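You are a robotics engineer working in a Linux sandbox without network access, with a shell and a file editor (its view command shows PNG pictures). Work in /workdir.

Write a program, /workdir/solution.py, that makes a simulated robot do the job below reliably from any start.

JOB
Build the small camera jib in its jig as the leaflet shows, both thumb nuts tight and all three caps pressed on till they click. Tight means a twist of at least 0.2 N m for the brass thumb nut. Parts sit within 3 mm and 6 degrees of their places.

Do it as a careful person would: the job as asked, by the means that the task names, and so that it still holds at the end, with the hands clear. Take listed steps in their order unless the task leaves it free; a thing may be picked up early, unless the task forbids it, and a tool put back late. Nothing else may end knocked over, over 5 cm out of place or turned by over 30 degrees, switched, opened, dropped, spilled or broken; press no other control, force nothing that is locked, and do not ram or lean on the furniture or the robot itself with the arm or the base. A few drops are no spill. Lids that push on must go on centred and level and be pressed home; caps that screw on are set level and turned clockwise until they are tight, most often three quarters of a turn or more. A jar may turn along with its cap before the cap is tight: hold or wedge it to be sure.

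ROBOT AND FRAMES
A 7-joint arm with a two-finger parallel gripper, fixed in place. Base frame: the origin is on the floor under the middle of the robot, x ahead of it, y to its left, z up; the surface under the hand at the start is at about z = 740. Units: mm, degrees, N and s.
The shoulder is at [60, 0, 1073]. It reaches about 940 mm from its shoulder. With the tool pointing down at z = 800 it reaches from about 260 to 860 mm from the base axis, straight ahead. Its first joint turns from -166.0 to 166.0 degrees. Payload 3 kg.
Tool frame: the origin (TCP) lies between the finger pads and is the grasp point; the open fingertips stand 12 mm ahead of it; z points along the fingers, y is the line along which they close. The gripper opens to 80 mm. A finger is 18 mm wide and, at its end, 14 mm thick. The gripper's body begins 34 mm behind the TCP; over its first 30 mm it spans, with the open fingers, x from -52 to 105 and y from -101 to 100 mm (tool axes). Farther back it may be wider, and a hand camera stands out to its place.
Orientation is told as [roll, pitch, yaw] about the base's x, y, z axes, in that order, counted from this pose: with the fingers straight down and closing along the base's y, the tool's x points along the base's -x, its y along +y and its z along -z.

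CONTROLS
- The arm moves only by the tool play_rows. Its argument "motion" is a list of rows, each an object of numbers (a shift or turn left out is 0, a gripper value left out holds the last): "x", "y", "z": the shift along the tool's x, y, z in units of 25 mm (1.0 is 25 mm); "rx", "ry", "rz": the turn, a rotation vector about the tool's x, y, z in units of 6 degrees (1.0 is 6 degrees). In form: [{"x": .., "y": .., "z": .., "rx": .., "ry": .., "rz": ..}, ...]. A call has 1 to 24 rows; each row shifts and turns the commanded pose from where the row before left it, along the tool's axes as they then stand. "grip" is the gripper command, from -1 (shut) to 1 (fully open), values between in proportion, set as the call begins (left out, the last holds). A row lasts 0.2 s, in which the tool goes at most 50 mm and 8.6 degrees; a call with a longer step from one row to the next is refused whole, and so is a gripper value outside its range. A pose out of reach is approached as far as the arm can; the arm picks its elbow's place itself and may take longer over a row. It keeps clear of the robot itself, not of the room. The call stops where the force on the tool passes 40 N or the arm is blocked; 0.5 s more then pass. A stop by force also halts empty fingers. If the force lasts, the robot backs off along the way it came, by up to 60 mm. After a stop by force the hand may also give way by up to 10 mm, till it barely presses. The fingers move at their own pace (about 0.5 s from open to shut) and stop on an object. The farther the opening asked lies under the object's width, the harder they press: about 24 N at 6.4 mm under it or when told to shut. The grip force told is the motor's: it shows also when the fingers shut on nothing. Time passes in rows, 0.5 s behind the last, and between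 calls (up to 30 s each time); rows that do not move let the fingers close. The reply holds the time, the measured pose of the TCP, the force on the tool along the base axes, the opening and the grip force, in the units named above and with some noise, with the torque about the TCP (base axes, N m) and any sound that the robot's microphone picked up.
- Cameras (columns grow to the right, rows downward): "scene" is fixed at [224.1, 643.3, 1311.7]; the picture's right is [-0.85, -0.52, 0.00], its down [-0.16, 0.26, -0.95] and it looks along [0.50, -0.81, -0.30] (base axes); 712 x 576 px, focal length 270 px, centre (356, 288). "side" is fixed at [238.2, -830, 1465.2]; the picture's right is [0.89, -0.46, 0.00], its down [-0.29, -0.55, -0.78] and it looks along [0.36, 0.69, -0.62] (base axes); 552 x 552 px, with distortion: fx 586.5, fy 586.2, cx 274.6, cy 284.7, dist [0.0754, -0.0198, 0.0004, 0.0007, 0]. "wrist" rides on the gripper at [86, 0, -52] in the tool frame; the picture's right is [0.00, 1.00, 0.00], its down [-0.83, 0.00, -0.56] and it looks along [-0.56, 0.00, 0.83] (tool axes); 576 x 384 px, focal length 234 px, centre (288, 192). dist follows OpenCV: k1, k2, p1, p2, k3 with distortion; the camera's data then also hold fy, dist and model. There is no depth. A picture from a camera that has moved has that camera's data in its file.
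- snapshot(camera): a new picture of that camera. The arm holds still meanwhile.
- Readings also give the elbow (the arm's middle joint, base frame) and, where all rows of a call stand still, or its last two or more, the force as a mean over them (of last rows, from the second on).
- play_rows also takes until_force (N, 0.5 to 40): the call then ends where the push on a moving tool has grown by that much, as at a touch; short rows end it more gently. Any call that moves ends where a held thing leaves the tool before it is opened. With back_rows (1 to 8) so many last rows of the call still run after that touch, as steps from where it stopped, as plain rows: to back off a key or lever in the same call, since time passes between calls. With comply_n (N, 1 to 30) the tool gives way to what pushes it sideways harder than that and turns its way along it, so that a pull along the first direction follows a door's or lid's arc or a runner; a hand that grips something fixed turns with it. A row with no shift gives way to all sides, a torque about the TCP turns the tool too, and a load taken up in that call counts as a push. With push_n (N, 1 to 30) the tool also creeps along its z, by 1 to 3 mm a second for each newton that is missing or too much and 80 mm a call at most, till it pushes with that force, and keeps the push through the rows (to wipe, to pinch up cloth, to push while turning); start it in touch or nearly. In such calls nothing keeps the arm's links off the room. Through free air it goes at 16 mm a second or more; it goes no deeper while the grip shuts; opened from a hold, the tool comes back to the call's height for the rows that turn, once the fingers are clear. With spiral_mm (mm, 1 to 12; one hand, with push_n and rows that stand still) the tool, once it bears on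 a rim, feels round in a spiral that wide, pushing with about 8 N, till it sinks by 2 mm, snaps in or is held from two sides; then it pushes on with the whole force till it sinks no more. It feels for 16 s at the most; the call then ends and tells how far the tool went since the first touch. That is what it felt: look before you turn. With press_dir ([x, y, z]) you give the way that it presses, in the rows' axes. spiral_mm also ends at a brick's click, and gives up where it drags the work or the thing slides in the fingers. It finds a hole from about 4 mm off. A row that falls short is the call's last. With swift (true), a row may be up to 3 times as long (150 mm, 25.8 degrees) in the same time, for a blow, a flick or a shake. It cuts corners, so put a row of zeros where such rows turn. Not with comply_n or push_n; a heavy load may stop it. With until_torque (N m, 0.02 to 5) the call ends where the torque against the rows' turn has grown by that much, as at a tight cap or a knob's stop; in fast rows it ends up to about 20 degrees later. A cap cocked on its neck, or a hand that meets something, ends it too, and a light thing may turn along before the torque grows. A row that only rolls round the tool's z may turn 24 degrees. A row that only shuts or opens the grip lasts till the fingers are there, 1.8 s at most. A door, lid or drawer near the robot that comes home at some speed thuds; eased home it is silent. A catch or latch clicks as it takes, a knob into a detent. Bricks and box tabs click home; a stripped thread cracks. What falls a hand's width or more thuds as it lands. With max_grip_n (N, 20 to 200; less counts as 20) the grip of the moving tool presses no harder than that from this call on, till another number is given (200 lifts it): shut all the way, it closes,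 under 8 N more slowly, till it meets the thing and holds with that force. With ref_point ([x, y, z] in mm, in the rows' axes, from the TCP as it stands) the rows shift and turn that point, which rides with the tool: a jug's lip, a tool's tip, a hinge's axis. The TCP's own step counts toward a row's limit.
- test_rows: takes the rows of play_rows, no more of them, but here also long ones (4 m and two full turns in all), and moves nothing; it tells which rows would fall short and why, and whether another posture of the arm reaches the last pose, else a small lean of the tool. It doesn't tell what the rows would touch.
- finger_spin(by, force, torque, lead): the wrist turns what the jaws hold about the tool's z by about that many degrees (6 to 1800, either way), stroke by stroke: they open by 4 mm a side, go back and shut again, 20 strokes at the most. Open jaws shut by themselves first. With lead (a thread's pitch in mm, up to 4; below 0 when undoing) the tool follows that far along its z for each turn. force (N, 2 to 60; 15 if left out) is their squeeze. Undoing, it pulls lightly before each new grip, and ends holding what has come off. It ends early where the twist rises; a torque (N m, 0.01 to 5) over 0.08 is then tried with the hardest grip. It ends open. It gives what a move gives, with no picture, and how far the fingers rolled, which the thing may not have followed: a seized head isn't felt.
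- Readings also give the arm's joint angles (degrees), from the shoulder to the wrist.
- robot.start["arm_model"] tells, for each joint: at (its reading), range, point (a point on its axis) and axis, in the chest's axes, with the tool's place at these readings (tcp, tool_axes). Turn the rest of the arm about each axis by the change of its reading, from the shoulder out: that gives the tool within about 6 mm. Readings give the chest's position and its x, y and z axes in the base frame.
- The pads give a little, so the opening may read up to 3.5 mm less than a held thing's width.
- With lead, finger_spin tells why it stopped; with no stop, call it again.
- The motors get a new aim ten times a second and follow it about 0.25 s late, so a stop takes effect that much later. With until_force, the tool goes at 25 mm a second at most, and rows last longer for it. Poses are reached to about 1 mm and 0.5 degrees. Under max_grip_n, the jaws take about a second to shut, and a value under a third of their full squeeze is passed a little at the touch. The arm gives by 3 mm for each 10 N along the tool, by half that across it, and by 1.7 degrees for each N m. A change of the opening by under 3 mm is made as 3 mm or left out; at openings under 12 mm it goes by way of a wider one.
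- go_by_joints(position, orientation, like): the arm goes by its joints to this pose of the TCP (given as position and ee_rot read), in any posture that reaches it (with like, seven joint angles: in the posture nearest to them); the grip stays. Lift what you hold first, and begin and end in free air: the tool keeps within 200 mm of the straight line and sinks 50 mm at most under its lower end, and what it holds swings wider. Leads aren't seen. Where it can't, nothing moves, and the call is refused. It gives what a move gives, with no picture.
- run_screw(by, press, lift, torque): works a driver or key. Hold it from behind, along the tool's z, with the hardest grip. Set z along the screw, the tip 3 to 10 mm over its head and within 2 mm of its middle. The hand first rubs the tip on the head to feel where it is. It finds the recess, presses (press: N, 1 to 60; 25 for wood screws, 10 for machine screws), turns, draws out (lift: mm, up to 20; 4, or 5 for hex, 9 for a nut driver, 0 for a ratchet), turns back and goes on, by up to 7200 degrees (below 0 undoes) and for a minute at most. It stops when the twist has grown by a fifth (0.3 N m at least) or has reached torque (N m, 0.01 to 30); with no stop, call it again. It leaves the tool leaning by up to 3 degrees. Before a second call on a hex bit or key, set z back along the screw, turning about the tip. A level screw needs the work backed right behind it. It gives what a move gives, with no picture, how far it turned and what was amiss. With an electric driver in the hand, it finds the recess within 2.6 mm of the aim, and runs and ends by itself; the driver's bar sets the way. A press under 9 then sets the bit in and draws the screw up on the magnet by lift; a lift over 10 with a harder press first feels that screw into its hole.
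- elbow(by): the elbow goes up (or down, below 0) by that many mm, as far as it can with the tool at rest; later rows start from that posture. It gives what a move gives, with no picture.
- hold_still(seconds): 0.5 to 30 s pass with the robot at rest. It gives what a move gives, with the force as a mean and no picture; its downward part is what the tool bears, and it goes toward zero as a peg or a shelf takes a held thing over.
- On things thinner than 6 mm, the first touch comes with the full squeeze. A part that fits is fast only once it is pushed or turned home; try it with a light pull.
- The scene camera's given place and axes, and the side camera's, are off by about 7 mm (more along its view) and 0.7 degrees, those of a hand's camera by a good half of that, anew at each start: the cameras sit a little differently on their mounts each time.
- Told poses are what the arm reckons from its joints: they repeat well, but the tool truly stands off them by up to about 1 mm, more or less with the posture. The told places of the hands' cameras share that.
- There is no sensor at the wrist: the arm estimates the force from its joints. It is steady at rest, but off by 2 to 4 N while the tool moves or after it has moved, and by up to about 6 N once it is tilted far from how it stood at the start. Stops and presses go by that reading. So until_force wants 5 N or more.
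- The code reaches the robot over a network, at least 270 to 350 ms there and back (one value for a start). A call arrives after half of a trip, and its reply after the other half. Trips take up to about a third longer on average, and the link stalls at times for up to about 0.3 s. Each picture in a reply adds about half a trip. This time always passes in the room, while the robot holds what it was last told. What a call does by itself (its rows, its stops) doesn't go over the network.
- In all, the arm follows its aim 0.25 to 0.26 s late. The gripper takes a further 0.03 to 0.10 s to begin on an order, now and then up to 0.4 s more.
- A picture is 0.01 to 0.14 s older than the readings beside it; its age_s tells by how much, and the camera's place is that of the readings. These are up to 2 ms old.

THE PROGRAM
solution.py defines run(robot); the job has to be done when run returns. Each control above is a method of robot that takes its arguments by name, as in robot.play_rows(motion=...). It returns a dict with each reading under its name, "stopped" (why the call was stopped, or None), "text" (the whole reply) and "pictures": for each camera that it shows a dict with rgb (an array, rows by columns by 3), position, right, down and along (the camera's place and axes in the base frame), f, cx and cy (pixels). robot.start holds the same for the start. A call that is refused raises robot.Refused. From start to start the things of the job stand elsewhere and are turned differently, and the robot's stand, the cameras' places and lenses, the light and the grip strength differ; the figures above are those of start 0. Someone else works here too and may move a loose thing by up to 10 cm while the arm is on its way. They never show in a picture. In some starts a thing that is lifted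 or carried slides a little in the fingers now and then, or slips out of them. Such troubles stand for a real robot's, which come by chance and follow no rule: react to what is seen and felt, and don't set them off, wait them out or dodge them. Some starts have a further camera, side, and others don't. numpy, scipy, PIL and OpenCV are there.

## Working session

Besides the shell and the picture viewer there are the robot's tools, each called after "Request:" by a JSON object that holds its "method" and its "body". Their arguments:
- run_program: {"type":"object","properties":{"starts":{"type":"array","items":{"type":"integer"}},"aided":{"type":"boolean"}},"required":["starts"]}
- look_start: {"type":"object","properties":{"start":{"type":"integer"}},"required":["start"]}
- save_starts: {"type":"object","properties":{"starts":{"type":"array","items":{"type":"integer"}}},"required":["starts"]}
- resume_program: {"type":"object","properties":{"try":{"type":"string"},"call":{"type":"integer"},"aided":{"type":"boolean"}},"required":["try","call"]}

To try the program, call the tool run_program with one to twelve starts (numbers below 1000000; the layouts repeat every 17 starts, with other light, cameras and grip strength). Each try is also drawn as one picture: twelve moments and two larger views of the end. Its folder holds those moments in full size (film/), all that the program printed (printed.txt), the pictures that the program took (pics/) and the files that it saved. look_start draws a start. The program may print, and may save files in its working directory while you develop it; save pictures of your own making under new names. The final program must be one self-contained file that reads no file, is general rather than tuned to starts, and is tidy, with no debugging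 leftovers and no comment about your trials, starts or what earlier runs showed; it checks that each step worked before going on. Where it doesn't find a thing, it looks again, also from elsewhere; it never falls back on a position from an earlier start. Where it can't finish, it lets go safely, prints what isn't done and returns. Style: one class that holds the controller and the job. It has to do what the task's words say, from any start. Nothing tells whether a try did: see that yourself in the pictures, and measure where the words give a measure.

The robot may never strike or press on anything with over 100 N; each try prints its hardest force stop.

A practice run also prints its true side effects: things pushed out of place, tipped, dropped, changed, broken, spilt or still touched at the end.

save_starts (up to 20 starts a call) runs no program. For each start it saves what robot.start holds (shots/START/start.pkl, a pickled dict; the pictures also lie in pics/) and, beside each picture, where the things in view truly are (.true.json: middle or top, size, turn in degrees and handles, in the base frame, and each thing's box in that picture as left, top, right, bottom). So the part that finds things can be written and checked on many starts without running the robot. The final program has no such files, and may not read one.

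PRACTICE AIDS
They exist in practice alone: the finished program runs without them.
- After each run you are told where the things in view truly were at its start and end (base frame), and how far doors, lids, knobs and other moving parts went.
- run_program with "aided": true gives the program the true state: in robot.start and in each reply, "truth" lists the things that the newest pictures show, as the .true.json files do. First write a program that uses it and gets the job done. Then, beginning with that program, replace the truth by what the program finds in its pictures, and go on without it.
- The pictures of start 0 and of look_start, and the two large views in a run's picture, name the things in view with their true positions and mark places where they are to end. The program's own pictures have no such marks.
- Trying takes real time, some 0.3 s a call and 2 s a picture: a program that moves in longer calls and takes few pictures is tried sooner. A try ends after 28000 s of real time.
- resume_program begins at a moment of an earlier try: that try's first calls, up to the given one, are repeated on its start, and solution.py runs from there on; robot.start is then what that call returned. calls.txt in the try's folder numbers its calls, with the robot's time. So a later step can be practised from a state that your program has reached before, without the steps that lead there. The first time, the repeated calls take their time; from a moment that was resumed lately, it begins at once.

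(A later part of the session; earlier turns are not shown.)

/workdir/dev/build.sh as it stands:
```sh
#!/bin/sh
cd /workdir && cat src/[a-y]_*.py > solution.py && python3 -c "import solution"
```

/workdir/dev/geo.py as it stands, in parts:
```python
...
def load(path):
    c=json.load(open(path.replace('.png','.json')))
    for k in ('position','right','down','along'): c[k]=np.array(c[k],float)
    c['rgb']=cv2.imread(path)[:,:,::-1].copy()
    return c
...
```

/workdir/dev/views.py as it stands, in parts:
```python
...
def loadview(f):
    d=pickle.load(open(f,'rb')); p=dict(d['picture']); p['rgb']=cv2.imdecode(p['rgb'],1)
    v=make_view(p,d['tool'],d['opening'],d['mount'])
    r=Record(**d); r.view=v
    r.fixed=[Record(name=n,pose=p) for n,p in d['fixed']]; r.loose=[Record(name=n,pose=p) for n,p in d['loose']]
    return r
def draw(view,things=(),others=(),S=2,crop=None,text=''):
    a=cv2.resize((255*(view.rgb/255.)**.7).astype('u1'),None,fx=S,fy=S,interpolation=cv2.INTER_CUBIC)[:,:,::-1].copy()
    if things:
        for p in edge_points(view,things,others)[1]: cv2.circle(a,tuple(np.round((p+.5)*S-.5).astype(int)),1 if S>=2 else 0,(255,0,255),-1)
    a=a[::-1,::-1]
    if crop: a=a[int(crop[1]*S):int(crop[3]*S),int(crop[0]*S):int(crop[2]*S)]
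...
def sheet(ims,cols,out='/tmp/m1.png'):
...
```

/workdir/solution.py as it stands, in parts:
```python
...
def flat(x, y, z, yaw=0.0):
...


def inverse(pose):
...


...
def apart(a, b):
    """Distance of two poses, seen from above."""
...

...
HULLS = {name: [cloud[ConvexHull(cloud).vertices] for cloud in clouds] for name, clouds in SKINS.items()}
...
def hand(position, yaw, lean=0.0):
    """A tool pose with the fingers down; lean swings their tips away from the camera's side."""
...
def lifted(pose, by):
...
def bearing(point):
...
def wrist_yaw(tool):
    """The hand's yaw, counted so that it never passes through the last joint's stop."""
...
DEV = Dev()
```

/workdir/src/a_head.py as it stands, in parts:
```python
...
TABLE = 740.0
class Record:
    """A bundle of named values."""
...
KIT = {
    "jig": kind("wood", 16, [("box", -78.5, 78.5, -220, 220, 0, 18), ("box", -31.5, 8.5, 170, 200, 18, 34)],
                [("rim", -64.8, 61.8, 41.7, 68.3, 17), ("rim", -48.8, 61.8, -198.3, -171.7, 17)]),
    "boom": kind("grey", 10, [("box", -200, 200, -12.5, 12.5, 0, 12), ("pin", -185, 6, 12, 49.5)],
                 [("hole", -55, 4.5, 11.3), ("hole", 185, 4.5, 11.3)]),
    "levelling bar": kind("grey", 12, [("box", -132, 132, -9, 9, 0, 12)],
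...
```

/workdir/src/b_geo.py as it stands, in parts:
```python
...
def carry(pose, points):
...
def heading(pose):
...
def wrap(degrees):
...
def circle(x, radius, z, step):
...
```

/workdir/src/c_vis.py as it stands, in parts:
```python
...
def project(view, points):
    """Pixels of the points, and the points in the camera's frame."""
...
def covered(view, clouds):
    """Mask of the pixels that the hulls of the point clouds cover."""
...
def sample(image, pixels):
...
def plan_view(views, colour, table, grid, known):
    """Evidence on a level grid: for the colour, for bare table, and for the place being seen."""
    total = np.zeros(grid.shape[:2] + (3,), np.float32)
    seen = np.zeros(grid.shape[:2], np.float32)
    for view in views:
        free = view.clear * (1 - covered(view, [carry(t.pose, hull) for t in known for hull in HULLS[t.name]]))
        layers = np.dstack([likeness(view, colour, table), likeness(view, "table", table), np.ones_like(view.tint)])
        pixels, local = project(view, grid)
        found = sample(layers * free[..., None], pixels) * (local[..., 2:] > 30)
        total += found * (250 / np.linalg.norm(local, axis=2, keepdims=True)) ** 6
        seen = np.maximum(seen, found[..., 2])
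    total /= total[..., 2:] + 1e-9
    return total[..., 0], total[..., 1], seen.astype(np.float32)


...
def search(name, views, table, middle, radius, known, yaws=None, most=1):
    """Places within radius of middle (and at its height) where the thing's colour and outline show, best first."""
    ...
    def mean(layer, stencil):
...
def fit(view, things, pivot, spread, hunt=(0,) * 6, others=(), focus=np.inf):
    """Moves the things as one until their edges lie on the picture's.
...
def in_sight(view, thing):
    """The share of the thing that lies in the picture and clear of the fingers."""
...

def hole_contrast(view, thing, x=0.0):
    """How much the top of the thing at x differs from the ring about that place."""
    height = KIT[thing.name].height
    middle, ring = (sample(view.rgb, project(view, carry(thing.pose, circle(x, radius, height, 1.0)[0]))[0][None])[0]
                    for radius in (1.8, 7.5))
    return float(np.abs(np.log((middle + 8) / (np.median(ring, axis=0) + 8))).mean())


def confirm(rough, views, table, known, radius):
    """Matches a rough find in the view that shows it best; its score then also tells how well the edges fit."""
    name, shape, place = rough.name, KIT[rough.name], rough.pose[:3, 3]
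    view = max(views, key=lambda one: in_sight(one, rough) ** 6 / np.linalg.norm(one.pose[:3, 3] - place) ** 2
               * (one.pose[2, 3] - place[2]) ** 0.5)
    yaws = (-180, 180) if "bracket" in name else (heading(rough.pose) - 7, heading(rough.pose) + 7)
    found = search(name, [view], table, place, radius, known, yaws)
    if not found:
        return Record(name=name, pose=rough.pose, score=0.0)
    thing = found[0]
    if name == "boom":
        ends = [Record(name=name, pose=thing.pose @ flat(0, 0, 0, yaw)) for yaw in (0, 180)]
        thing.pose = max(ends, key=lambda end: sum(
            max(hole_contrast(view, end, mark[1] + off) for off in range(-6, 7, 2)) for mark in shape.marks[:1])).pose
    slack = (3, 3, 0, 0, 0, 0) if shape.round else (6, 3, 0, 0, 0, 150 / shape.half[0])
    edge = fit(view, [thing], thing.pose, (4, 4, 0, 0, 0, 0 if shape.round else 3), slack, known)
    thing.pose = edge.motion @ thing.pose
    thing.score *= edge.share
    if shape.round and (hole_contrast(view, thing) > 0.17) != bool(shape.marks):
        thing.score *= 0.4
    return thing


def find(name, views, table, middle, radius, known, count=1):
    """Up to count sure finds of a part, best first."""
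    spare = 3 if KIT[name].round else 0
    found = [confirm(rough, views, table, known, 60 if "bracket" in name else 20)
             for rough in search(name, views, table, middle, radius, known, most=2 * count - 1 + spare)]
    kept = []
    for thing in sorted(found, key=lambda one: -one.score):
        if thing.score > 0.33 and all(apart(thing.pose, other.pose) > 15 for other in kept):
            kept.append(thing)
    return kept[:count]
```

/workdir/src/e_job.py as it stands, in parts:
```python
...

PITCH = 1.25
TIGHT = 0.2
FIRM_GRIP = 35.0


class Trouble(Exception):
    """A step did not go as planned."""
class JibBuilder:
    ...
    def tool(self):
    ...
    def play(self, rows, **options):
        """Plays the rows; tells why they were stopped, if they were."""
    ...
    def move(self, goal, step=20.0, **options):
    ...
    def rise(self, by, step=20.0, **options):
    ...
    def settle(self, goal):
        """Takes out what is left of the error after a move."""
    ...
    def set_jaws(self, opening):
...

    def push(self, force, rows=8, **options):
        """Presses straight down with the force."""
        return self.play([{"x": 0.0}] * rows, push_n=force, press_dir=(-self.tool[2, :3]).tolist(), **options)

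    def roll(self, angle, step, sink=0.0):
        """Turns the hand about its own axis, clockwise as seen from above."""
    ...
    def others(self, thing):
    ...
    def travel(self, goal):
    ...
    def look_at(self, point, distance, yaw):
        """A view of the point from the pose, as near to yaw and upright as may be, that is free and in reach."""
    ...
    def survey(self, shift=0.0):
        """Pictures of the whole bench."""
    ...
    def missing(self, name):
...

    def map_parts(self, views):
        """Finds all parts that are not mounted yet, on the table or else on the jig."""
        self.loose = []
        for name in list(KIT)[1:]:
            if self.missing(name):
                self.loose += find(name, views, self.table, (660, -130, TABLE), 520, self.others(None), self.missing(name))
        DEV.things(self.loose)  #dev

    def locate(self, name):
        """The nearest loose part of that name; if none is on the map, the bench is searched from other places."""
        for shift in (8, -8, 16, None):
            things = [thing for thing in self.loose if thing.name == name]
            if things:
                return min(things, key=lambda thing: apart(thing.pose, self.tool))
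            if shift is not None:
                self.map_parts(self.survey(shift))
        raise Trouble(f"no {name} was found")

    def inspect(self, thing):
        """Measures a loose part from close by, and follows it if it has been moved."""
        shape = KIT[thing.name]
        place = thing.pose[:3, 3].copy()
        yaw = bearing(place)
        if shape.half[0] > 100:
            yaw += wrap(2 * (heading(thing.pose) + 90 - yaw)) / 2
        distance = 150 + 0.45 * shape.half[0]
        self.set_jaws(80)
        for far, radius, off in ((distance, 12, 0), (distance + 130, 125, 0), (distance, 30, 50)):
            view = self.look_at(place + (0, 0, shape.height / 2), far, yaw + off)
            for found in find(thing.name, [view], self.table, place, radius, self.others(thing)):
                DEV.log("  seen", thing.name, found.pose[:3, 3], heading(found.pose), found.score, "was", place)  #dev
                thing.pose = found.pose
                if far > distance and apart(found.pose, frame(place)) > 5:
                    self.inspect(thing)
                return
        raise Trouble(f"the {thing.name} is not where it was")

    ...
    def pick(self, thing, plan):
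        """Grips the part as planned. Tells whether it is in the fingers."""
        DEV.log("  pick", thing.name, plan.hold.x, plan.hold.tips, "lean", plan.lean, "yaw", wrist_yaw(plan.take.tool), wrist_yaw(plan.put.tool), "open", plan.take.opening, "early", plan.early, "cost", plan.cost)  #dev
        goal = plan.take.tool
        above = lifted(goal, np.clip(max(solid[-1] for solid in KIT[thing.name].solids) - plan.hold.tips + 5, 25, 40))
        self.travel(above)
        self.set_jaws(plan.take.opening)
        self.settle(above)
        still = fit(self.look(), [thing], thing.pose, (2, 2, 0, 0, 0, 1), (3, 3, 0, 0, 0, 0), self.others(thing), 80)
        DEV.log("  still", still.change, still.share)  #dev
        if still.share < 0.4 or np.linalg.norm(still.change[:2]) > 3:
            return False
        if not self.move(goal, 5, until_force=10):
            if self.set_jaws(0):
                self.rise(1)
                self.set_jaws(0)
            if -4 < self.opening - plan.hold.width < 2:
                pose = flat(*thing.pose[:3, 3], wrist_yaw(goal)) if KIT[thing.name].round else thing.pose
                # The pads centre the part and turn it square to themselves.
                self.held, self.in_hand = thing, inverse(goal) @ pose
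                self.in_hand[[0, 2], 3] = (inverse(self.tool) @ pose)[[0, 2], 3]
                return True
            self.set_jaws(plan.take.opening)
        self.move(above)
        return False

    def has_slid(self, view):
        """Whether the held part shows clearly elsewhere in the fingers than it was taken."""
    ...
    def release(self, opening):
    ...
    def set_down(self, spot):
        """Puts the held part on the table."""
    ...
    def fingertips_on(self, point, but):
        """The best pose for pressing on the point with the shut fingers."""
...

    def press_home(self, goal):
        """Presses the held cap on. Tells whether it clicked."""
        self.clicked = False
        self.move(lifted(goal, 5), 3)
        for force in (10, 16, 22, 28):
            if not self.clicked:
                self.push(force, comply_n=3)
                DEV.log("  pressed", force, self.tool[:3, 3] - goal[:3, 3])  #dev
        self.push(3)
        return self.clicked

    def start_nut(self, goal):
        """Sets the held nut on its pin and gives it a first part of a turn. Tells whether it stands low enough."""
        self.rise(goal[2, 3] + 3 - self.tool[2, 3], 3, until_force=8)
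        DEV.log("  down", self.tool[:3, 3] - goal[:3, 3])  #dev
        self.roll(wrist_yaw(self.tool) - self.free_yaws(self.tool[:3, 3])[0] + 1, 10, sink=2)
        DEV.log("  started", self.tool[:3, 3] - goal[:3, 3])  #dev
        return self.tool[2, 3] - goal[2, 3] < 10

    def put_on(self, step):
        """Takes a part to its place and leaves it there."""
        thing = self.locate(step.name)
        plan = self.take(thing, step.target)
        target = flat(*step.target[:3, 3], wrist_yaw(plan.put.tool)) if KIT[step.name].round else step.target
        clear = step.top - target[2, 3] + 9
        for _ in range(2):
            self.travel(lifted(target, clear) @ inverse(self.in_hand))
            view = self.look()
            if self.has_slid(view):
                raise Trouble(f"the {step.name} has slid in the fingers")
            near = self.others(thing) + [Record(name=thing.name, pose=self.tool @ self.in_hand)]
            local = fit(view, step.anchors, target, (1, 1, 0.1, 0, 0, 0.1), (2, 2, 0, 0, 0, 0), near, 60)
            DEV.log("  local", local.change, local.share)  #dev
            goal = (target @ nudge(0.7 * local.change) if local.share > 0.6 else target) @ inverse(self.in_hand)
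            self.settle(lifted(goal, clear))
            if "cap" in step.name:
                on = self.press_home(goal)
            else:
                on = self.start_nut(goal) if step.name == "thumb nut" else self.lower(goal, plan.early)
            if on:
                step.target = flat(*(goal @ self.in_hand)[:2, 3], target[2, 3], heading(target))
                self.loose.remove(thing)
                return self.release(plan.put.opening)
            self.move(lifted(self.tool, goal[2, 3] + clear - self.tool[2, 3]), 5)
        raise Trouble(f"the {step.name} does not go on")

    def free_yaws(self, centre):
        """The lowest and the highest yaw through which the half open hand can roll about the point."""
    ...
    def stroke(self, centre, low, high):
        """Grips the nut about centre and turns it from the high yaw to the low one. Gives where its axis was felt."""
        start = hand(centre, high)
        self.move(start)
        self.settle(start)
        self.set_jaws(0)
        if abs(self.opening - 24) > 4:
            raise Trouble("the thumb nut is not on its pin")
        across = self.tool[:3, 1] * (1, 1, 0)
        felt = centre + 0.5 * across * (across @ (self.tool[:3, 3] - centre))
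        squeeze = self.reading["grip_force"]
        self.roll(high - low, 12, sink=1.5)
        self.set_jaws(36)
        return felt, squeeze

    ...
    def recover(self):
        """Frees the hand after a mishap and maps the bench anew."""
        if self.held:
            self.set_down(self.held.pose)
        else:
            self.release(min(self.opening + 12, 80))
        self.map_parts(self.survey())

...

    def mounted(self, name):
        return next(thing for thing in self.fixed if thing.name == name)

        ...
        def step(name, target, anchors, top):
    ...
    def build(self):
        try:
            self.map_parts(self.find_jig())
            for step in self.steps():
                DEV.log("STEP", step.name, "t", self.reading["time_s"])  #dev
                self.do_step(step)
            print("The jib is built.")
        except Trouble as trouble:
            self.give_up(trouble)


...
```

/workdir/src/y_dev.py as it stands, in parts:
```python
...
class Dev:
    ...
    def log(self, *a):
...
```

```bash
cd /workdir && cat > dev/stat.py <<'EOF'
import sys,re,glob,collections,numpy as np
S=collections.defaultdict(list)
for d in [d for a in sys.argv[1:] for d in sorted(glob.glob(f'/workdir/runs/{a}*'))]:
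    name=None
    for l in open(d+'/log.txt'):
        m=re.search(r'STEP (.*) t ',l)
        if m: name=m[1]; first=True
        v=[np.array(x.split(),float) for x in re.findall(r'\[([-\d. e]+ [-\d. e]+)\]',l)] if '  > ' not in l and ',' not in l else []
        t=l.split()
        if len(t)<2: continue
        if t[1]=='still': S[name,'still'].append((float(t[-1]),np.hypot(*v[0][:2])))
        if t[1]=='check': S[name,'check'].append((float(t[-1]),np.hypot(*v[0][:2])))
        if t[1]=='local': S[name,'local'].append((float(t[-1]),np.hypot(*v[0][:2])))
        if t[1]=='hold': S[name,'hold'].append((float(t[t.index('wide')-1]),float(t[-3])-float(t[t.index('wide')-1]),float(t[-1])))
        if t[1]=='spiral': S[name,'spiral'].append((1,))
for name in dict.fromkeys(k[0] for k in S):
    o=f'{name[:14]:14s}'
    for k in ('still','local','check'):
        a=np.array(S[name,k]); o+=f' {k} n{len(a)} sh{a[:,0].min():.2f}/{np.median(a[:,0]):.2f} d{np.median(a[:,1]):.1f}/{a[:,1].max():.1f}'
    a=np.array(S[name,'hold']); o+=f' hold sh{a[:,0].min():.2f} gain{np.median(a[:,1]):.2f}/{a[:,1].max():.2f} shift{np.median(a[:,2]):.1f}/{a[:,2].max():.1f} spirals {len(S[name,"spiral"])}'
    print(o)
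EOF
python3 dev/stat.py 021
```

```text
mast bracket   still n6 sh0.86/0.91 d0.4/0.4 local n6 sh0.63/0.71 d0.6/0.7 check n6 sh0.86/0.94 d0.5/1.5 hold sh0.18 gain0.03/0.23 shift5.8/10.7 spirals 5
camera bracket still n11 sh0.57/0.86 d0.3/0.8 local n6 sh0.50/0.59 d0.4/0.8 check n6 sh0.73/0.80 d0.5/0.7 hold sh0.67 gain-0.02/0.03 shift2.0/3.1 spirals 1
spacer         still n25 sh0.68/0.79 d0.3/0.7 local n24 sh0.80/0.92 d0.5/1.2 check n24 sh0.66/0.82 d0.6/1.7 hold sh0.30 gain0.11/0.39 shift3.0/9.4 spirals 4
boom           still n6 sh0.89/0.94 d0.6/0.9 local n6 sh0.65/0.77 d0.5/1.0 check n6 sh0.74/0.87 d0.6/1.4 hold sh0.52 gain-0.07/0.15 shift4.9/10.3 spirals 1
levelling bar  still n6 sh0.85/0.96 d0.8/1.4 local n6 sh0.00/0.66 d0.4/2.0 check n6 sh0.85/0.93 d0.6/1.1 hold sh0.36 gain0.01/0.24 shift8.8/14.3 spirals 0
thumb nut      still n18 sh0.42/0.83 d0.6/2.3 local n12 sh0.76/0.92 d0.4/0.7 check n13 sh0.65/0.94 d0.5/2.8 hold sh0.42 gain0.06/0.33 shift3.2/5.0 spirals 0
pin cap        still n17 sh0.71/0.85 d0.6/2.0 local n12 sh0.61/0.79 d0.5/1.0 check n12 sh0.89/0.94 d0.7/1.2 hold sh0.45 gain0.23/0.34 shift2.1/5.7 spirals 0
large counterw still n6 sh0.77/0.80 d0.2/0.4 local n6 sh0.89/0.94 d0.9/2.5 check n6 sh0.74/0.78 d0.9/1.3 hold sh0.41 gain0.04/0.13 shift2.0/3.5 spirals 0
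small counterw still n6 sh0.75/0.84 d0.5/1.1 local n6 sh0.66/0.81 d0.4/1.1 check n6 sh0.80/0.87 d0.5/1.0 hold sh0.49 gain0.07/0.14 shift3.0/4.3 spirals 1
post cap       still n7 sh0.85/0.89 d0.3/0.8 local n6 sh0.77/0.86 d0.8/1.0 check n6 sh0.72/0.85 d0.7/1.8 hold sh0.54 gain0.13/0.41 shift2.7/3.1 spirals 0
```

```bash
cd /workdir && ls runs/021_start22/view_1[5-9]* | tr '\n' ' ' | sed 's/runs.021_start22.//g'; cat > /tmp/t2.py <<'EOF'
import sys; sys.path[:0]=['/workdir/dev']
from views import *
ims=[]
for n in (163,165,167,185,187,189):
    try: r=loadview(f'runs/021_start22/view_{n}.pkl')
    except Exception as e: print(n,e); continue
    v=r.view; sp=[t for t in r.loose if t.name=='spacer'][0]; oth=r.fixed+[t for t in r.loose if t is not sp]
    ims.append(draw(v,S=1,text=str(n)))
    for q in search('spacer',[v],r.table,sp.pose[:3,3],30,oth,most=3):
        c=confirm(q,[v],r.table,oth,20); print(n,q.pose[:2,3],q.score,c.pose[:2,3],c.score,hole_contrast(v,c))
sheet(ims,3)
EOF
python3 /tmp/t2.py; grep -A4 "STEP mast" runs/021_start*/log.txt >/dev/null; for s in 17 18 19 21 22 23; do awk '/STEP mast/,/STEP camera/' runs/021_start$s/log.txt | grep -E "down" | cut -c8-60 | tr '\n' ' '; echo; done
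```

```text
view_150.pkl view_153.pkl view_155.pkl view_163.pkl view_165.pkl view_167.pkl view_172.pkl view_174.pkl view_176.pkl view_178.pkl view_180.pkl view_182.pkl view_185.pkl view_187.pkl view_189.pkl view_194.pkl view_196.pkl view_198.pkl 163 [ 749.44 -432.28] 0.9154819250106812 [ 749.21 -432.05] 0.29058842236482646 0.14771337807178497
165 [ 749.44 -432.28] 0.8978919386863708 [ 748.97 -432.22] 0.26826681728604473 0.16577287018299103
167 [ 749.44 -430.78] 0.8971851468086243 [ 749.55 -431.62] 0.2566888197874412 0.07239914685487747
185 [ 749.25 -432.12] 0.9159044623374939 [ 748.81 -431.86] 0.28181675764230585 0.07389842718839645
187 [ 749.25 -432.12] 0.9028905630111694 [ 749.03 -432.18] 0.26972426945650124 0.14910352230072021
189 [ 749.25 -432.12] 0.9063637256622314 [ 749.12 -431.95] 0.26958510814568937 0.08258476108312607
down [-0.12  0.44  2.89] down [-0.22  0.64  0.09] 
down [-0.31  0.03  2.19] down [-0.71  0.13  0.19] 
down [-0.3  -0.62  2.29] down [ 0.2  -0.42  0.09] 
down [-0.04  0.26  2.16] down [-0.64  0.06  0.16] 
down [ 0.31 -0.24  4.03] down [-0.09 -0.54 -1.07] 
down [ 0.11 -0.15  0.04] 
```

View /tmp/m1.png

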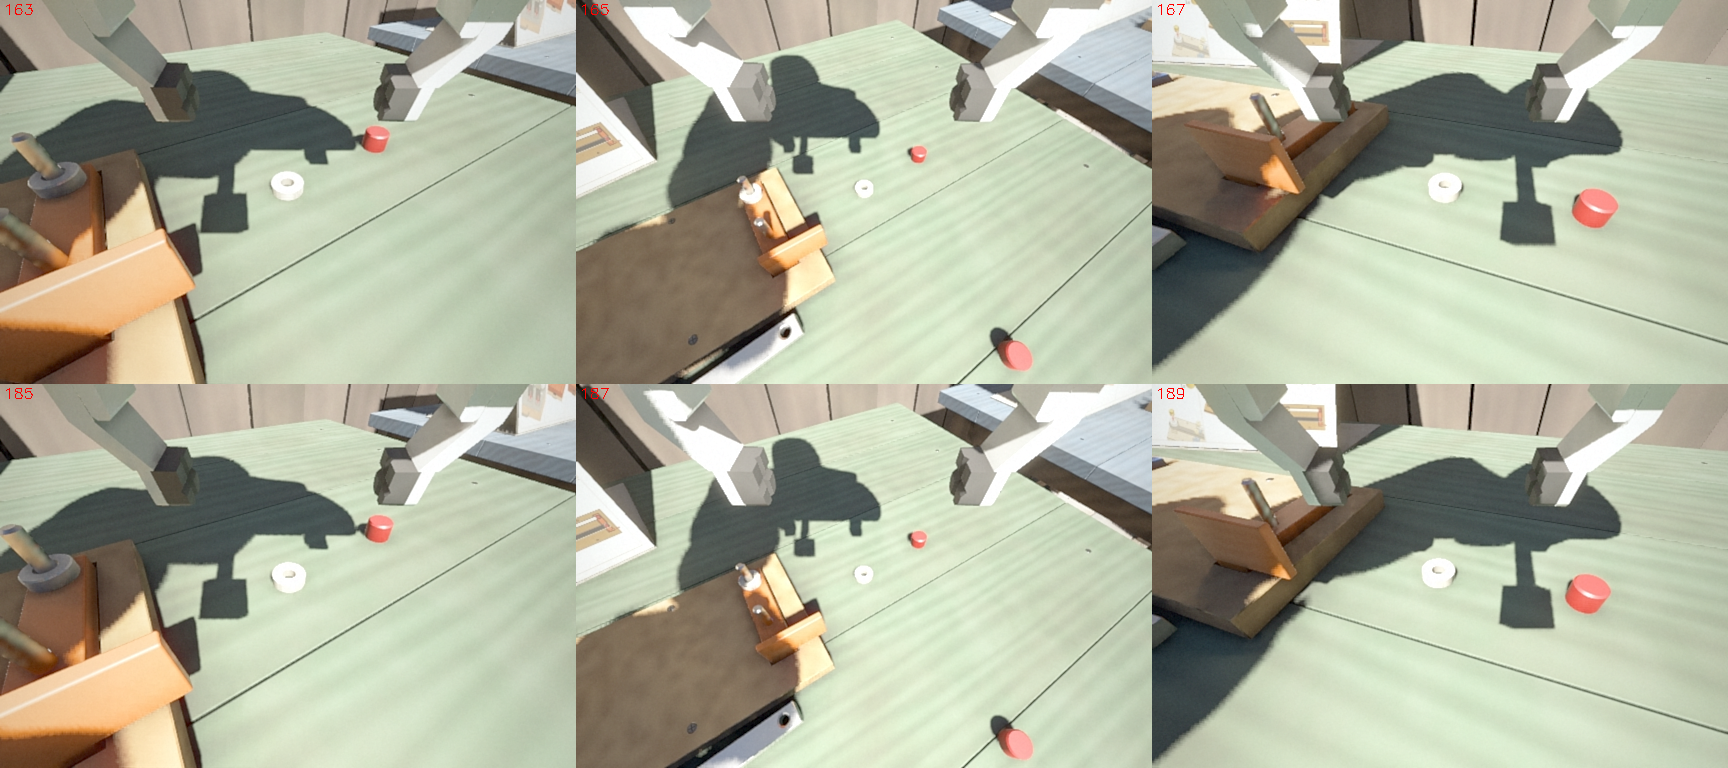

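```bash
cd /workdir && cat > /tmp/t3.py <<'EOF'
import sys; sys.path[:0]=['/workdir/dev']
from views import *
import collections
def hc2(view,thing,radii,q):
    h=KIT[thing.name].height
    get=lambda r: sample(view.rgb, project(view, carry(thing.pose, circle(0, r, h, 1.0)[0]))[0][None])[0]
    mid=np.vstack([get(r) for r in radii]); ring=np.median(get(7.5),axis=0)
    return np.percentile(np.abs(np.log((mid+8)/(ring+8))).mean(1),q)
S=collections.defaultdict(list)
for d in sorted(glob.glob('runs/021_*')):
    for f in sorted(glob.glob(d+'/view_*.pkl'))[11:]:
        r=loadview(f); v=r.view
        for t in r.loose:
            if t.name in('spacer','thumb nut','post cap','pin cap') and in_sight(v,t)>0.99 and np.linalg.norm(v.pose[:3,3]-t.pose[:3,3])<300 and v.pose[2,3]-740>0.55*np.linalg.norm(v.pose[:3,3]-t.pose[:3,3]):
                e=fit(v,[t],t.pose,(4,4,0,0,0,0),(3,3,0,0,0,0),[o for o in r.fixed+r.loose if o is not t])
                if e.share<0.6: continue
                u=Record(name=t.name,pose=e.motion@t.pose)
                S[t.name].append((hole_contrast(v,u),hc2(v,u,(1,2,3),80),hc2(v,u,(1.5,3.3),90)))
for k,a in S.items():
    a=np.array(a); print(k,len(a)); print(np.percentile(a,[0,2,10,50,90,98,100],axis=0).T)
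EOF
python3 /tmp/t3.py
```

```text
post cap 53
[[0.   0.   0.   0.01 0.23 0.32 0.69]
 [0.01 0.01 0.01 0.02 0.35 0.49 0.93]
 [0.01 0.01 0.01 0.02 0.4  0.71 0.99]]
thumb nut 58
[[0.08 0.14 0.27 0.92 1.81 2.   2.08]
 [0.15 0.27 0.43 1.37 2.06 2.35 2.4 ]
 [0.25 0.48 0.76 1.63 2.19 2.42 2.56]]
pin cap 89
[[0.   0.   0.   0.01 0.03 0.51 0.67]
 [0.01 0.01 0.01 0.01 0.03 1.05 1.24]
 [0.01 0.01 0.01 0.02 0.21 1.08 1.54]]
spacer 121
[[0.02 0.07 0.15 0.68 1.17 1.44 1.94]
 [0.03 0.13 0.23 1.04 1.4  1.56 2.42]
 [0.12 0.23 0.42 1.18 1.46 1.58 2.43]]
```

```bash
cd /workdir && python3 - <<'EOF'
s=open('/tmp/t3.py').read()
s=s.replace("S=collections","""def hc3(view,thing,radii,q,ring=7.5):
    h=KIT[thing.name].height
    get=lambda r: np.log(8+sample(view.rgb, project(view, carry(thing.pose, circle(0, r, h, 0.5)[0]))[0][None])[0])
    mid=np.vstack([get(r) for r in radii])
    return np.percentile(np.abs(mid[:,None]-get(ring)).mean(2).min(1),q)
S=collections""").replace("(hole_contrast(v,u),hc2(v,u,(1,2,3),80),hc2(v,u,(1.5,3.3),90))","(hc3(v,u,(1.5,3.3),90),hc3(v,u,(1.5,3.3),75))")
open('/tmp/t3.py','w').write(s)
EOF
python3 /tmp/t3.py
```

```text
post cap 53
[[0.   0.   0.   0.01 0.05 0.06 0.11]
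 [0.   0.   0.   0.   0.03 0.05 0.06]]
thumb nut 58
[[0.04 0.34 0.62 1.58 2.09 2.42 2.45]
 [0.03 0.23 0.37 1.29 1.88 2.08 2.28]]
pin cap 89
[[0.   0.   0.   0.   0.02 0.07 0.09]
 [0.   0.   0.   0.   0.01 0.04 0.06]]
spacer 121
[[0.03 0.11 0.38 1.16 1.44 1.56 2.34]
 [0.03 0.05 0.24 0.98 1.34 1.45 1.5 ]]
```

```bash
cd /workdir && grep -h "  seen" runs/021_*/log.txt | python3 -c "
import sys,re,numpy as np
for l in sys.stdin:
    a,b=[np.array(x.split(),float) for x in re.findall(r'\[([-\d. ]+ [-\d. ]+)\]',l)]
    if np.linalg.norm(a-b)>7: print(l.strip())
"; python3 - <<'EOF'
p='/workdir/src/c_vis.py'; s=open(p).read()
a=s.index('def hole_contrast'); b=s.index('def confirm')
s=s[:a]+'''def hole_contrast(view, thing, x=0.0):
    """How far the colours on the thing's top at x are from all those on a ring about that place."""
    shape = KIT[thing.name]
    size = shape.marks[0][2] if shape.marks else 4.0
    inner, outer, ring = (
        np.log(8 + sample(view.rgb, project(view, carry(thing.pose, circle(x, radius, shape.height, 0.5)[0]))[0][None])[0])
        for radius in (0.38 * size, 0.82 * size, size + 3.4))
    return float(np.percentile(np.abs(np.vstack([inner, outer])[:, None] - ring).mean(2).min(1), 90))


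'''+s[b:]
s=s.replace('''        thing.pose = max(ends, key=lambda end: sum(
            max(hole_contrast(view, end, mark[1] + off) for off in range(-6, 7, 2)) for mark in shape.marks[:1])).pose
''','''        thing.pose = max(ends, key=lambda end: max(
            hole_contrast(view, end, shape.marks[0][1] + off) for off in range(-6, 7))).pose
''')
s=s.replace('''(hole_contrast(view, thing) > 0.17) != bool(shape.marks):
        thing.score *= 0.4''','''(hole_contrast(view, thing) > 0.13) != bool(shape.marks):
        thing.score *= 0.55''')
open(p,'w').write(s)
EOF
sh dev/build.sh; cat > dev/remap.py <<'EOF'
"""re-runs the first map of each run and the boom's end test against the truth"""
import sys; sys.path[:0]=['/workdir/dev']
from views import *
import json
N={'jib boom':'boom','leveling bar':'levelling bar','brass thumb nut':'thumb nut'}
def truth(k):
    tr=[]
    for f in glob.glob(f'/workdir/shots/{k%17}/pics/*.true.json'):
        t=json.load(open(f)); t=t['things'] if isinstance(t,dict) else t
        for x in t:
            n=N.get(x['name'],x['name'])
            if n in KIT and n!='jig' and not any(a==n and np.hypot(*(p-x['centre'][:2]))<8 for a,p,_ in tr): tr.append((n,np.array(x['centre'][:2]),x['yaw']))
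    return tr
for d in [d for a in sys.argv[1:] for d in sorted(glob.glob(f'/workdir/runs/{a}*'))]:
    fs=sorted(glob.glob(d+'/view_*.pkl'))
    if len(fs)<12: continue
    R=[loadview(f) for f in fs[:12]]; r=R[11]; views=[x.view for x in R[:11]]
    for v in views: v.pose=v.told@r.mount
    loose=[]
    for name in list(KIT)[1:]: loose+=find(name,views,r.table,(660,-130,TABLE),520,r.fixed+loose,KIT[name].count)
    out=[]
    for n,p,yaw in truth(int(d.split('start')[1])):
        c=[t for t in loose if t.name==n and np.hypot(*(t.pose[:2,3]-p))<(25 if 'camera' in n else 8)]
        if not c: out.append(f'MISS {n} {p}')
        elif n=='boom' and abs(wrap(heading(c[0].pose)-yaw))>10: out.append('BOOM FLIPPED')
    print(d[-11:],len(loose),'min score %.2f %s'%min((t.score,t.name) for t in loose),out)
EOF
python3 dev/remap.py 021 012_start3
```

```text
021_start17 15 min score 0.67 camera bracket []
021_start18 15 min score 0.50 levelling bar []
021_start19 15 min score 0.48 levelling bar []
021_start21 15 min score 0.61 mast bracket []
021_start22 15 min score 0.35 spacer []
021_start23 15 min score 0.64 spacer []
/012_start3 15 min score 0.57 camera bracket []
```

```bash
cd /workdir && cat > /tmp/t4.py <<'EOF'
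import sys; sys.path[:0]=['/workdir/dev']
from views import *
for d in sorted(glob.glob('runs/021_*'))+['runs/012_start3','runs/014_start7']:
    fs=sorted(glob.glob(d+'/view_*.pkl'))
    R=[loadview(f) for f in fs[:12]]; r=R[11]; views=[x.view for x in R[:11]]
    for v in views: v.pose=v.told@r.mount
    loose=[]
    for name in list(KIT)[1:]: loose+=find(name,views,r.table,(660,-130,TABLE),520,r.fixed+loose,KIT[name].count)
    o=[]
    for name in list(KIT)[1:]:
        c=[confirm(q,views,r.table,r.fixed+loose,20) for q in search(name,views,r.table,(660,-130,TABLE),520,r.fixed+loose,most=4)]
        c=[x for x in c if x.score>0.12]
        if c: b=max(c,key=lambda x:x.score); o.append(f'{name} {b.score:.2f} {b.pose[:2,3].round()}')
    print(d[-8:],o)
EOF
python3 /tmp/t4.py
```

```text
_start17 ['boom 0.20 [ 239. -421.]', 'levelling bar 0.21 [ 243. -350.]', 'large counterweight 0.13 [253. 212.]', 'spacer 0.19 [ 711. -535.]']
_start18 ['boom 0.18 [ 238. -411.]', 'levelling bar 0.18 [ 241. -340.]']
_start19 ['boom 0.18 [ 236. -434.]', 'levelling bar 0.20 [ 240. -350.]', 'spacer 0.13 [ 801. -424.]']
_start21 ['boom 0.20 [ 238. -420.]', 'levelling bar 0.20 [ 242. -353.]', 'spacer 0.13 [1155. -337.]']
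_start22 ['boom 0.22 [ 237. -412.]', 'levelling bar 0.17 [ 241. -341.]']
_start23 ['boom 0.19 [ 238. -419.]', 'levelling bar 0.18 [ 241. -350.]', 'pin cap 0.24 [ 706. -407.]']
2_start3 ['boom 0.21 [ 239. -415.]', 'levelling bar 0.21 [ 243. -347.]', 'small counterweight 0.15 [679.  91.]', 'post cap 0.19 [545. 165.]', 'pin cap 0.14 [665.  69.]', 'spacer 0.13 [664.  83.]']
4_start7 ['boom 0.19 [ 237. -418.]', 'levelling bar 0.18 [ 241. -352.]']
```

```bash
cd /workdir && python3 - <<'EOF'
p='/workdir/src/c_vis.py'; s=open(p).read()
s=s.replace("thing.score > 0.33 and","thing.score > 0.3 and")
s=s.replace('''    for view in views:
        free = view.clear * (1 - covered(view, [carry(t.pose, hull) for t in known for hull in HULLS[t.name]]))
''','''    hulls = [carry(thing.pose, hull) for thing in known for hull in HULLS[thing.name]]
    hulls = [hull for hull in hulls if hull[:, 2].max() > grid[0, 0, 2] - 4]
    for view in views:
        free = view.clear * (1 - covered(view, hulls))
''')
open(p,'w').write(s)

p='/workdir/src/e_job.py'; s=open(p).read()
def rep(a,b):
    global s
    assert s.count(a)==1,a
    s=s.replace(a,b)
def cut(a,b,new):
    global s
    i=s.index(a); j=s.index(b,i); s=s[:i]+new+s[j:]
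rep('''PITCH = 1.25
TIGHT = 0.2
FIRM_GRIP = 35.0
''','''PITCH = 1.25
NUT_TRAVEL = 7.0
''')
rep('''    def push(self, force''','''    def shut(self):
        """Shuts the fingers. The jolt as they meet a part may halt them; then they are shut again, a little higher."""
        if self.set_jaws(0):
            self.rise(0.8)
            self.set_jaws(0)

    def push(self, force''')
rep('''            if self.set_jaws(0):
                self.rise(1)
                self.set_jaws(0)
''','''            self.shut()
''')
cut('    def map_parts','    def inspect','''    def map_parts(self, views):
        """Finds all parts that are not mounted yet."""
        self.loose = []
        for name in list(KIT)[1:]:
            if self.missing(name):
                self.loose += find(name, views, self.table, (660, -130, TABLE), 520, self.others(None), self.missing(name))
        DEV.things(self.loose)  #dev

    def search_jig(self, name):
        """Looks for a part that has come to lie on the jig."""
        top = lifted(self.jig.pose, KIT["jig"].height)
        views = [self.look_at(carry(top, (0, y, 0)), 230, off) for y, off in ((-140, -40), (0, 0), (140, 40))]
        found = find(name, views, self.table, top[:3, 3], 235, self.others(None), 3)
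        on_top = [thing for thing in found if (np.abs(carry(inverse(top), thing.pose[:3, 3]))[:2] < KIT["jig"].half).all()]
        self.loose += on_top[:self.missing(name)]
        DEV.things(on_top)  #dev

    def locate(self, name):
        """The nearest loose part of that name; if none is on the map, it is looked for from other places."""
        for shift in (8, -8, 16, None):
            things = [thing for thing in self.loose if thing.name == name]
            if things:
                return min(things, key=lambda thing: apart(thing.pose, self.tool))
            if shift is not None:
                self.map_parts(self.survey(shift))
                if self.missing(name):
                    self.search_jig(name)
        raise Trouble(f"no {name} was found")

''')
cut('    def press_home','    def start_nut','''    def start_cap(self, goal):
        """Presses the held cap on until it clicks. Tells whether it is on its pin at least."""
        self.move(lifted(goal, 5), 3)
        for force in (10, 16, 22):
            if not self.clicked:
                self.push(force, **({"spiral_mm": 4} if self.tool[2, 3] - goal[2, 3] > 7 else {"comply_n": 3}))
                DEV.log("  pressed", force, self.tool[:3, 3] - goal[:3, 3])  #dev
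        self.push(3)
        return self.clicked or self.tool[2, 3] - goal[2, 3] < 5

''')
rep('''self.roll(wrist_yaw(self.tool) - self.free_yaws(self.tool[:3, 3])[0] + 1, 10, sink=2)''',
    '''self.roll(np.clip(wrist_yaw(self.tool) - self.free_yaws(self.tool[:3, 3])[0], 1, 70), 8, sink=2)''')
rep('''        return self.tool[2, 3] - goal[2, 3] < 10
''','''        return self.tool[2, 3] - goal[2, 3] < NUT_TRAVEL + 3
''')
rep('''    def put_on(self, step):
        """Takes a part to its place and leaves it there."""
''','''    def put_on(self, step, wary):
        """Takes a part to its place and leaves it there. If wary, one that seems to have slid is not even tried."""
''')
rep("if self.has_slid(view):","if wary and self.has_slid(view):")
rep("on = self.press_home(goal)","on = self.start_cap(goal)")
rep('''                self.loose.remove(thing)
                return self.release(plan.put.opening)
            self.move(lifted(self.tool, goal[2, 3] + clear - self.tool[2, 3]), 5)
''','''                self.loose.remove(thing)
                self.release(plan.put.opening)
                return
            self.rise(goal[2, 3] + clear - self.tool[2, 3], 5)
''')
cut('        self.set_jaws(0)\n        if abs(self.opening - 24)','    def mounted','''        self.shut()
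        if abs(self.opening - 2 * KIT["thumb nut"].half[0]) > 4:
            raise Trouble("the thumb nut is not on its pin")
        across = self.tool[:3, 1] * (1, 1, 0)
        felt = centre + 0.5 * across * (across @ (self.tool[:3, 3] - centre))
        self.roll(high - low, 12, sink=1.5)
        self.set_jaws(36)
        return felt

    def touch_top(self, top, yaw, opening):
        """Sets the fingertips lightly on a nut or cap whose top should be at the point. Tells how much higher it is."""
        above = hand(top + (0, 0, 22), yaw)
        self.rise(max(above[2, 3] - self.tool[2, 3], 0))
        if abs(self.opening - opening) > 2:
            self.set_jaws(opening)
        self.move(above)
        self.settle(above)
        self.push(7, rows=10)
        return self.tool[2, 3] - 12 - top[2]

    def run_down(self, seat, low, high):
        """Turns the nut until it sinks no more and the pads slip on it. Gives the middle of its top."""
        centre, height = seat + (0, 0, 18.5), NUT_TRAVEL
        self.play([{"x": 0.0}], max_grip_n=40)
        for _ in range(5):
            self.set_jaws(36)
            self.travel(hand(centre + (0, 0, 25), high))
            for _ in range(int(np.ceil(max(height + 0.6, 0.8) / PITCH * 360 / (high - low)))):
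                centre = self.stroke(centre, low, high)
            top = np.r_[centre[:2], seat[2] + KIT["thumb nut"].height]
            last, height = height, self.touch_top(top, low, 0)
            self.rise(10)
            DEV.log("  nut", height, centre, low, high)  #dev
            if height < 2 and last - height < 0.4:
                self.play([{"x": 0.0}], max_grip_n=200)
                return top
        raise Trouble("the thumb nut does not run down")

    def tighten(self, seat):
        """Screws the nut down, then turns it on with the fingertips pressed on its top: they bite where a weak grip slips."""
        low, high = self.free_yaws(seat + (0, 0, 18.5))
        if high - low < 30:
            raise Trouble("there is no room to turn the thumb nut")
        top = self.run_down(seat, low, high)
        for _ in range(8):
            self.touch_top(top, high - 5, 10.5)
            self.push(30, comply_n=3)
            self.roll(high - low - 10, 8, sink=3.5)
            DEV.log("  rub", round(high - 5 - wrist_yaw(self.tool)), self.reading["ft_force"][2], self.reading["torque"][2])  #dev
            self.push(2)
        self.rise(30)

    def press_cap(self, step):
        """Presses a cap that has not clicked yet home with the shut fingertips."""
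        top = carry(step.target, (0, 0, KIT[step.name].height))
        yaw = wrist_yaw(self.fingertips_on(top, None))
        self.travel(hand(top + (0, 0, 40), yaw))
        self.touch_top(top, yaw, 0)
        for force in (20, 30):
            if not self.clicked:
                self.push(force, comply_n=3)
        height = self.tool[2, 3] - 12 - top[2]
        DEV.log("  cap top", height, self.clicked)  #dev
        self.push(2)
        self.rise(30)
        if not self.clicked and abs(height) > 1:
            raise Trouble(f"the {step.name} does not click")

    def seen_in_place(self, step, rises=(0,)):
        """The part as it is seen at its place, or one of the rises over it, from either of two sides; else None."""
        place = step.target[:3, 3]
        self.set_jaws(80)
        for off in (0, 60):
            view = self.look_at(place + (0, 0, 8), 150 + 0.45 * KIT[step.name].half[0], bearing(place) + off)
            for model in [Record(name=step.name, pose=lifted(step.target, rise)) for rise in rises]:
                seen = fit(view, [model], model.pose, (2, 2, 0.1, 0.1, 0.1, 1), (3, 3, 0, 0, 0, 0), self.others(None))
                DEV.log("  check", step.name, seen.change, seen.share)  #dev
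                if seen.share > 0.6 and np.linalg.norm(seen.change[:2]) < 2.5:
                    pose = seen.motion @ model.pose
                    return Record(name=step.name, pose=flat(*pose[:2, 3], place[2], heading(pose)))
        return None

    def let_go(self):
        """Puts a held part back where it was taken, and lifts the hand clear."""
        if self.held:
            self.set_down(self.held.pose)
        else:
            self.release(min(self.opening + 12, 80))

    def is_left_there(self, step, placed):
        """After a mishap: maps the bench anew and tells whether the step's part is at its place by now."""
        self.let_go()
        self.map_parts(self.survey())
        if not self.missing(step.name):
            return False
        if self.seen_in_place(step, (0, 3.5, NUT_TRAVEL) if step.name == "thumb nut" or "cap" in step.name else (0,)):
            return True
        self.search_jig(step.name)
        return placed and self.missing(step.name) > 0 and step.name != "thumb nut"

    def do_step(self, step):
        """Mounts one part, and tries again after a mishap."""
        placed = False
        for attempt in range(7):
            try:
                placed = doubted = attempt > 0 and self.is_left_there(step, placed)
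                if not placed:
                    self.clicked = False
                    self.put_on(step, wary=attempt < 2)
                    placed = True
                if step.name == "thumb nut":
                    self.tighten(step.target[:3, 3])
                if "cap" in step.name and not self.clicked:
                    self.press_cap(step)
                part = self.seen_in_place(step)
                if not part and not doubted:
                    raise Trouble("it is not seen at its place")
                self.fixed.append(part or Record(name=step.name, pose=step.target))
                return
            except Trouble as trouble:
                print(f"Trying the {step.name} again: {trouble}.")
                DEV.log("TROUBLE", trouble)  #dev
        raise Trouble(f"the {step.name} could not be mounted")

''')
rep('''            if self.held:
                self.set_down(self.held.pose)
            self.release(80)
''','''            self.let_go()
''')
rep('''            print("The jib is built.")''','''            self.rise(50)
            print("The jib is built.")''')
rep('''        """Grips the nut about centre and turns it from the high yaw to the low one. Gives where its axis was felt."""''',
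'''        """Grips the nut about centre and turns it from the high yaw to the low one. Gives where its axis was felt."""''')
open(p,'w').write(s)
EOF
sh dev/build.sh; python3 dev/remap.py 021_start22; python3 -m pyflakes solution.py 2>/dev/null | head
```

```text
021_start22 15 min score 0.35 spacer []
```

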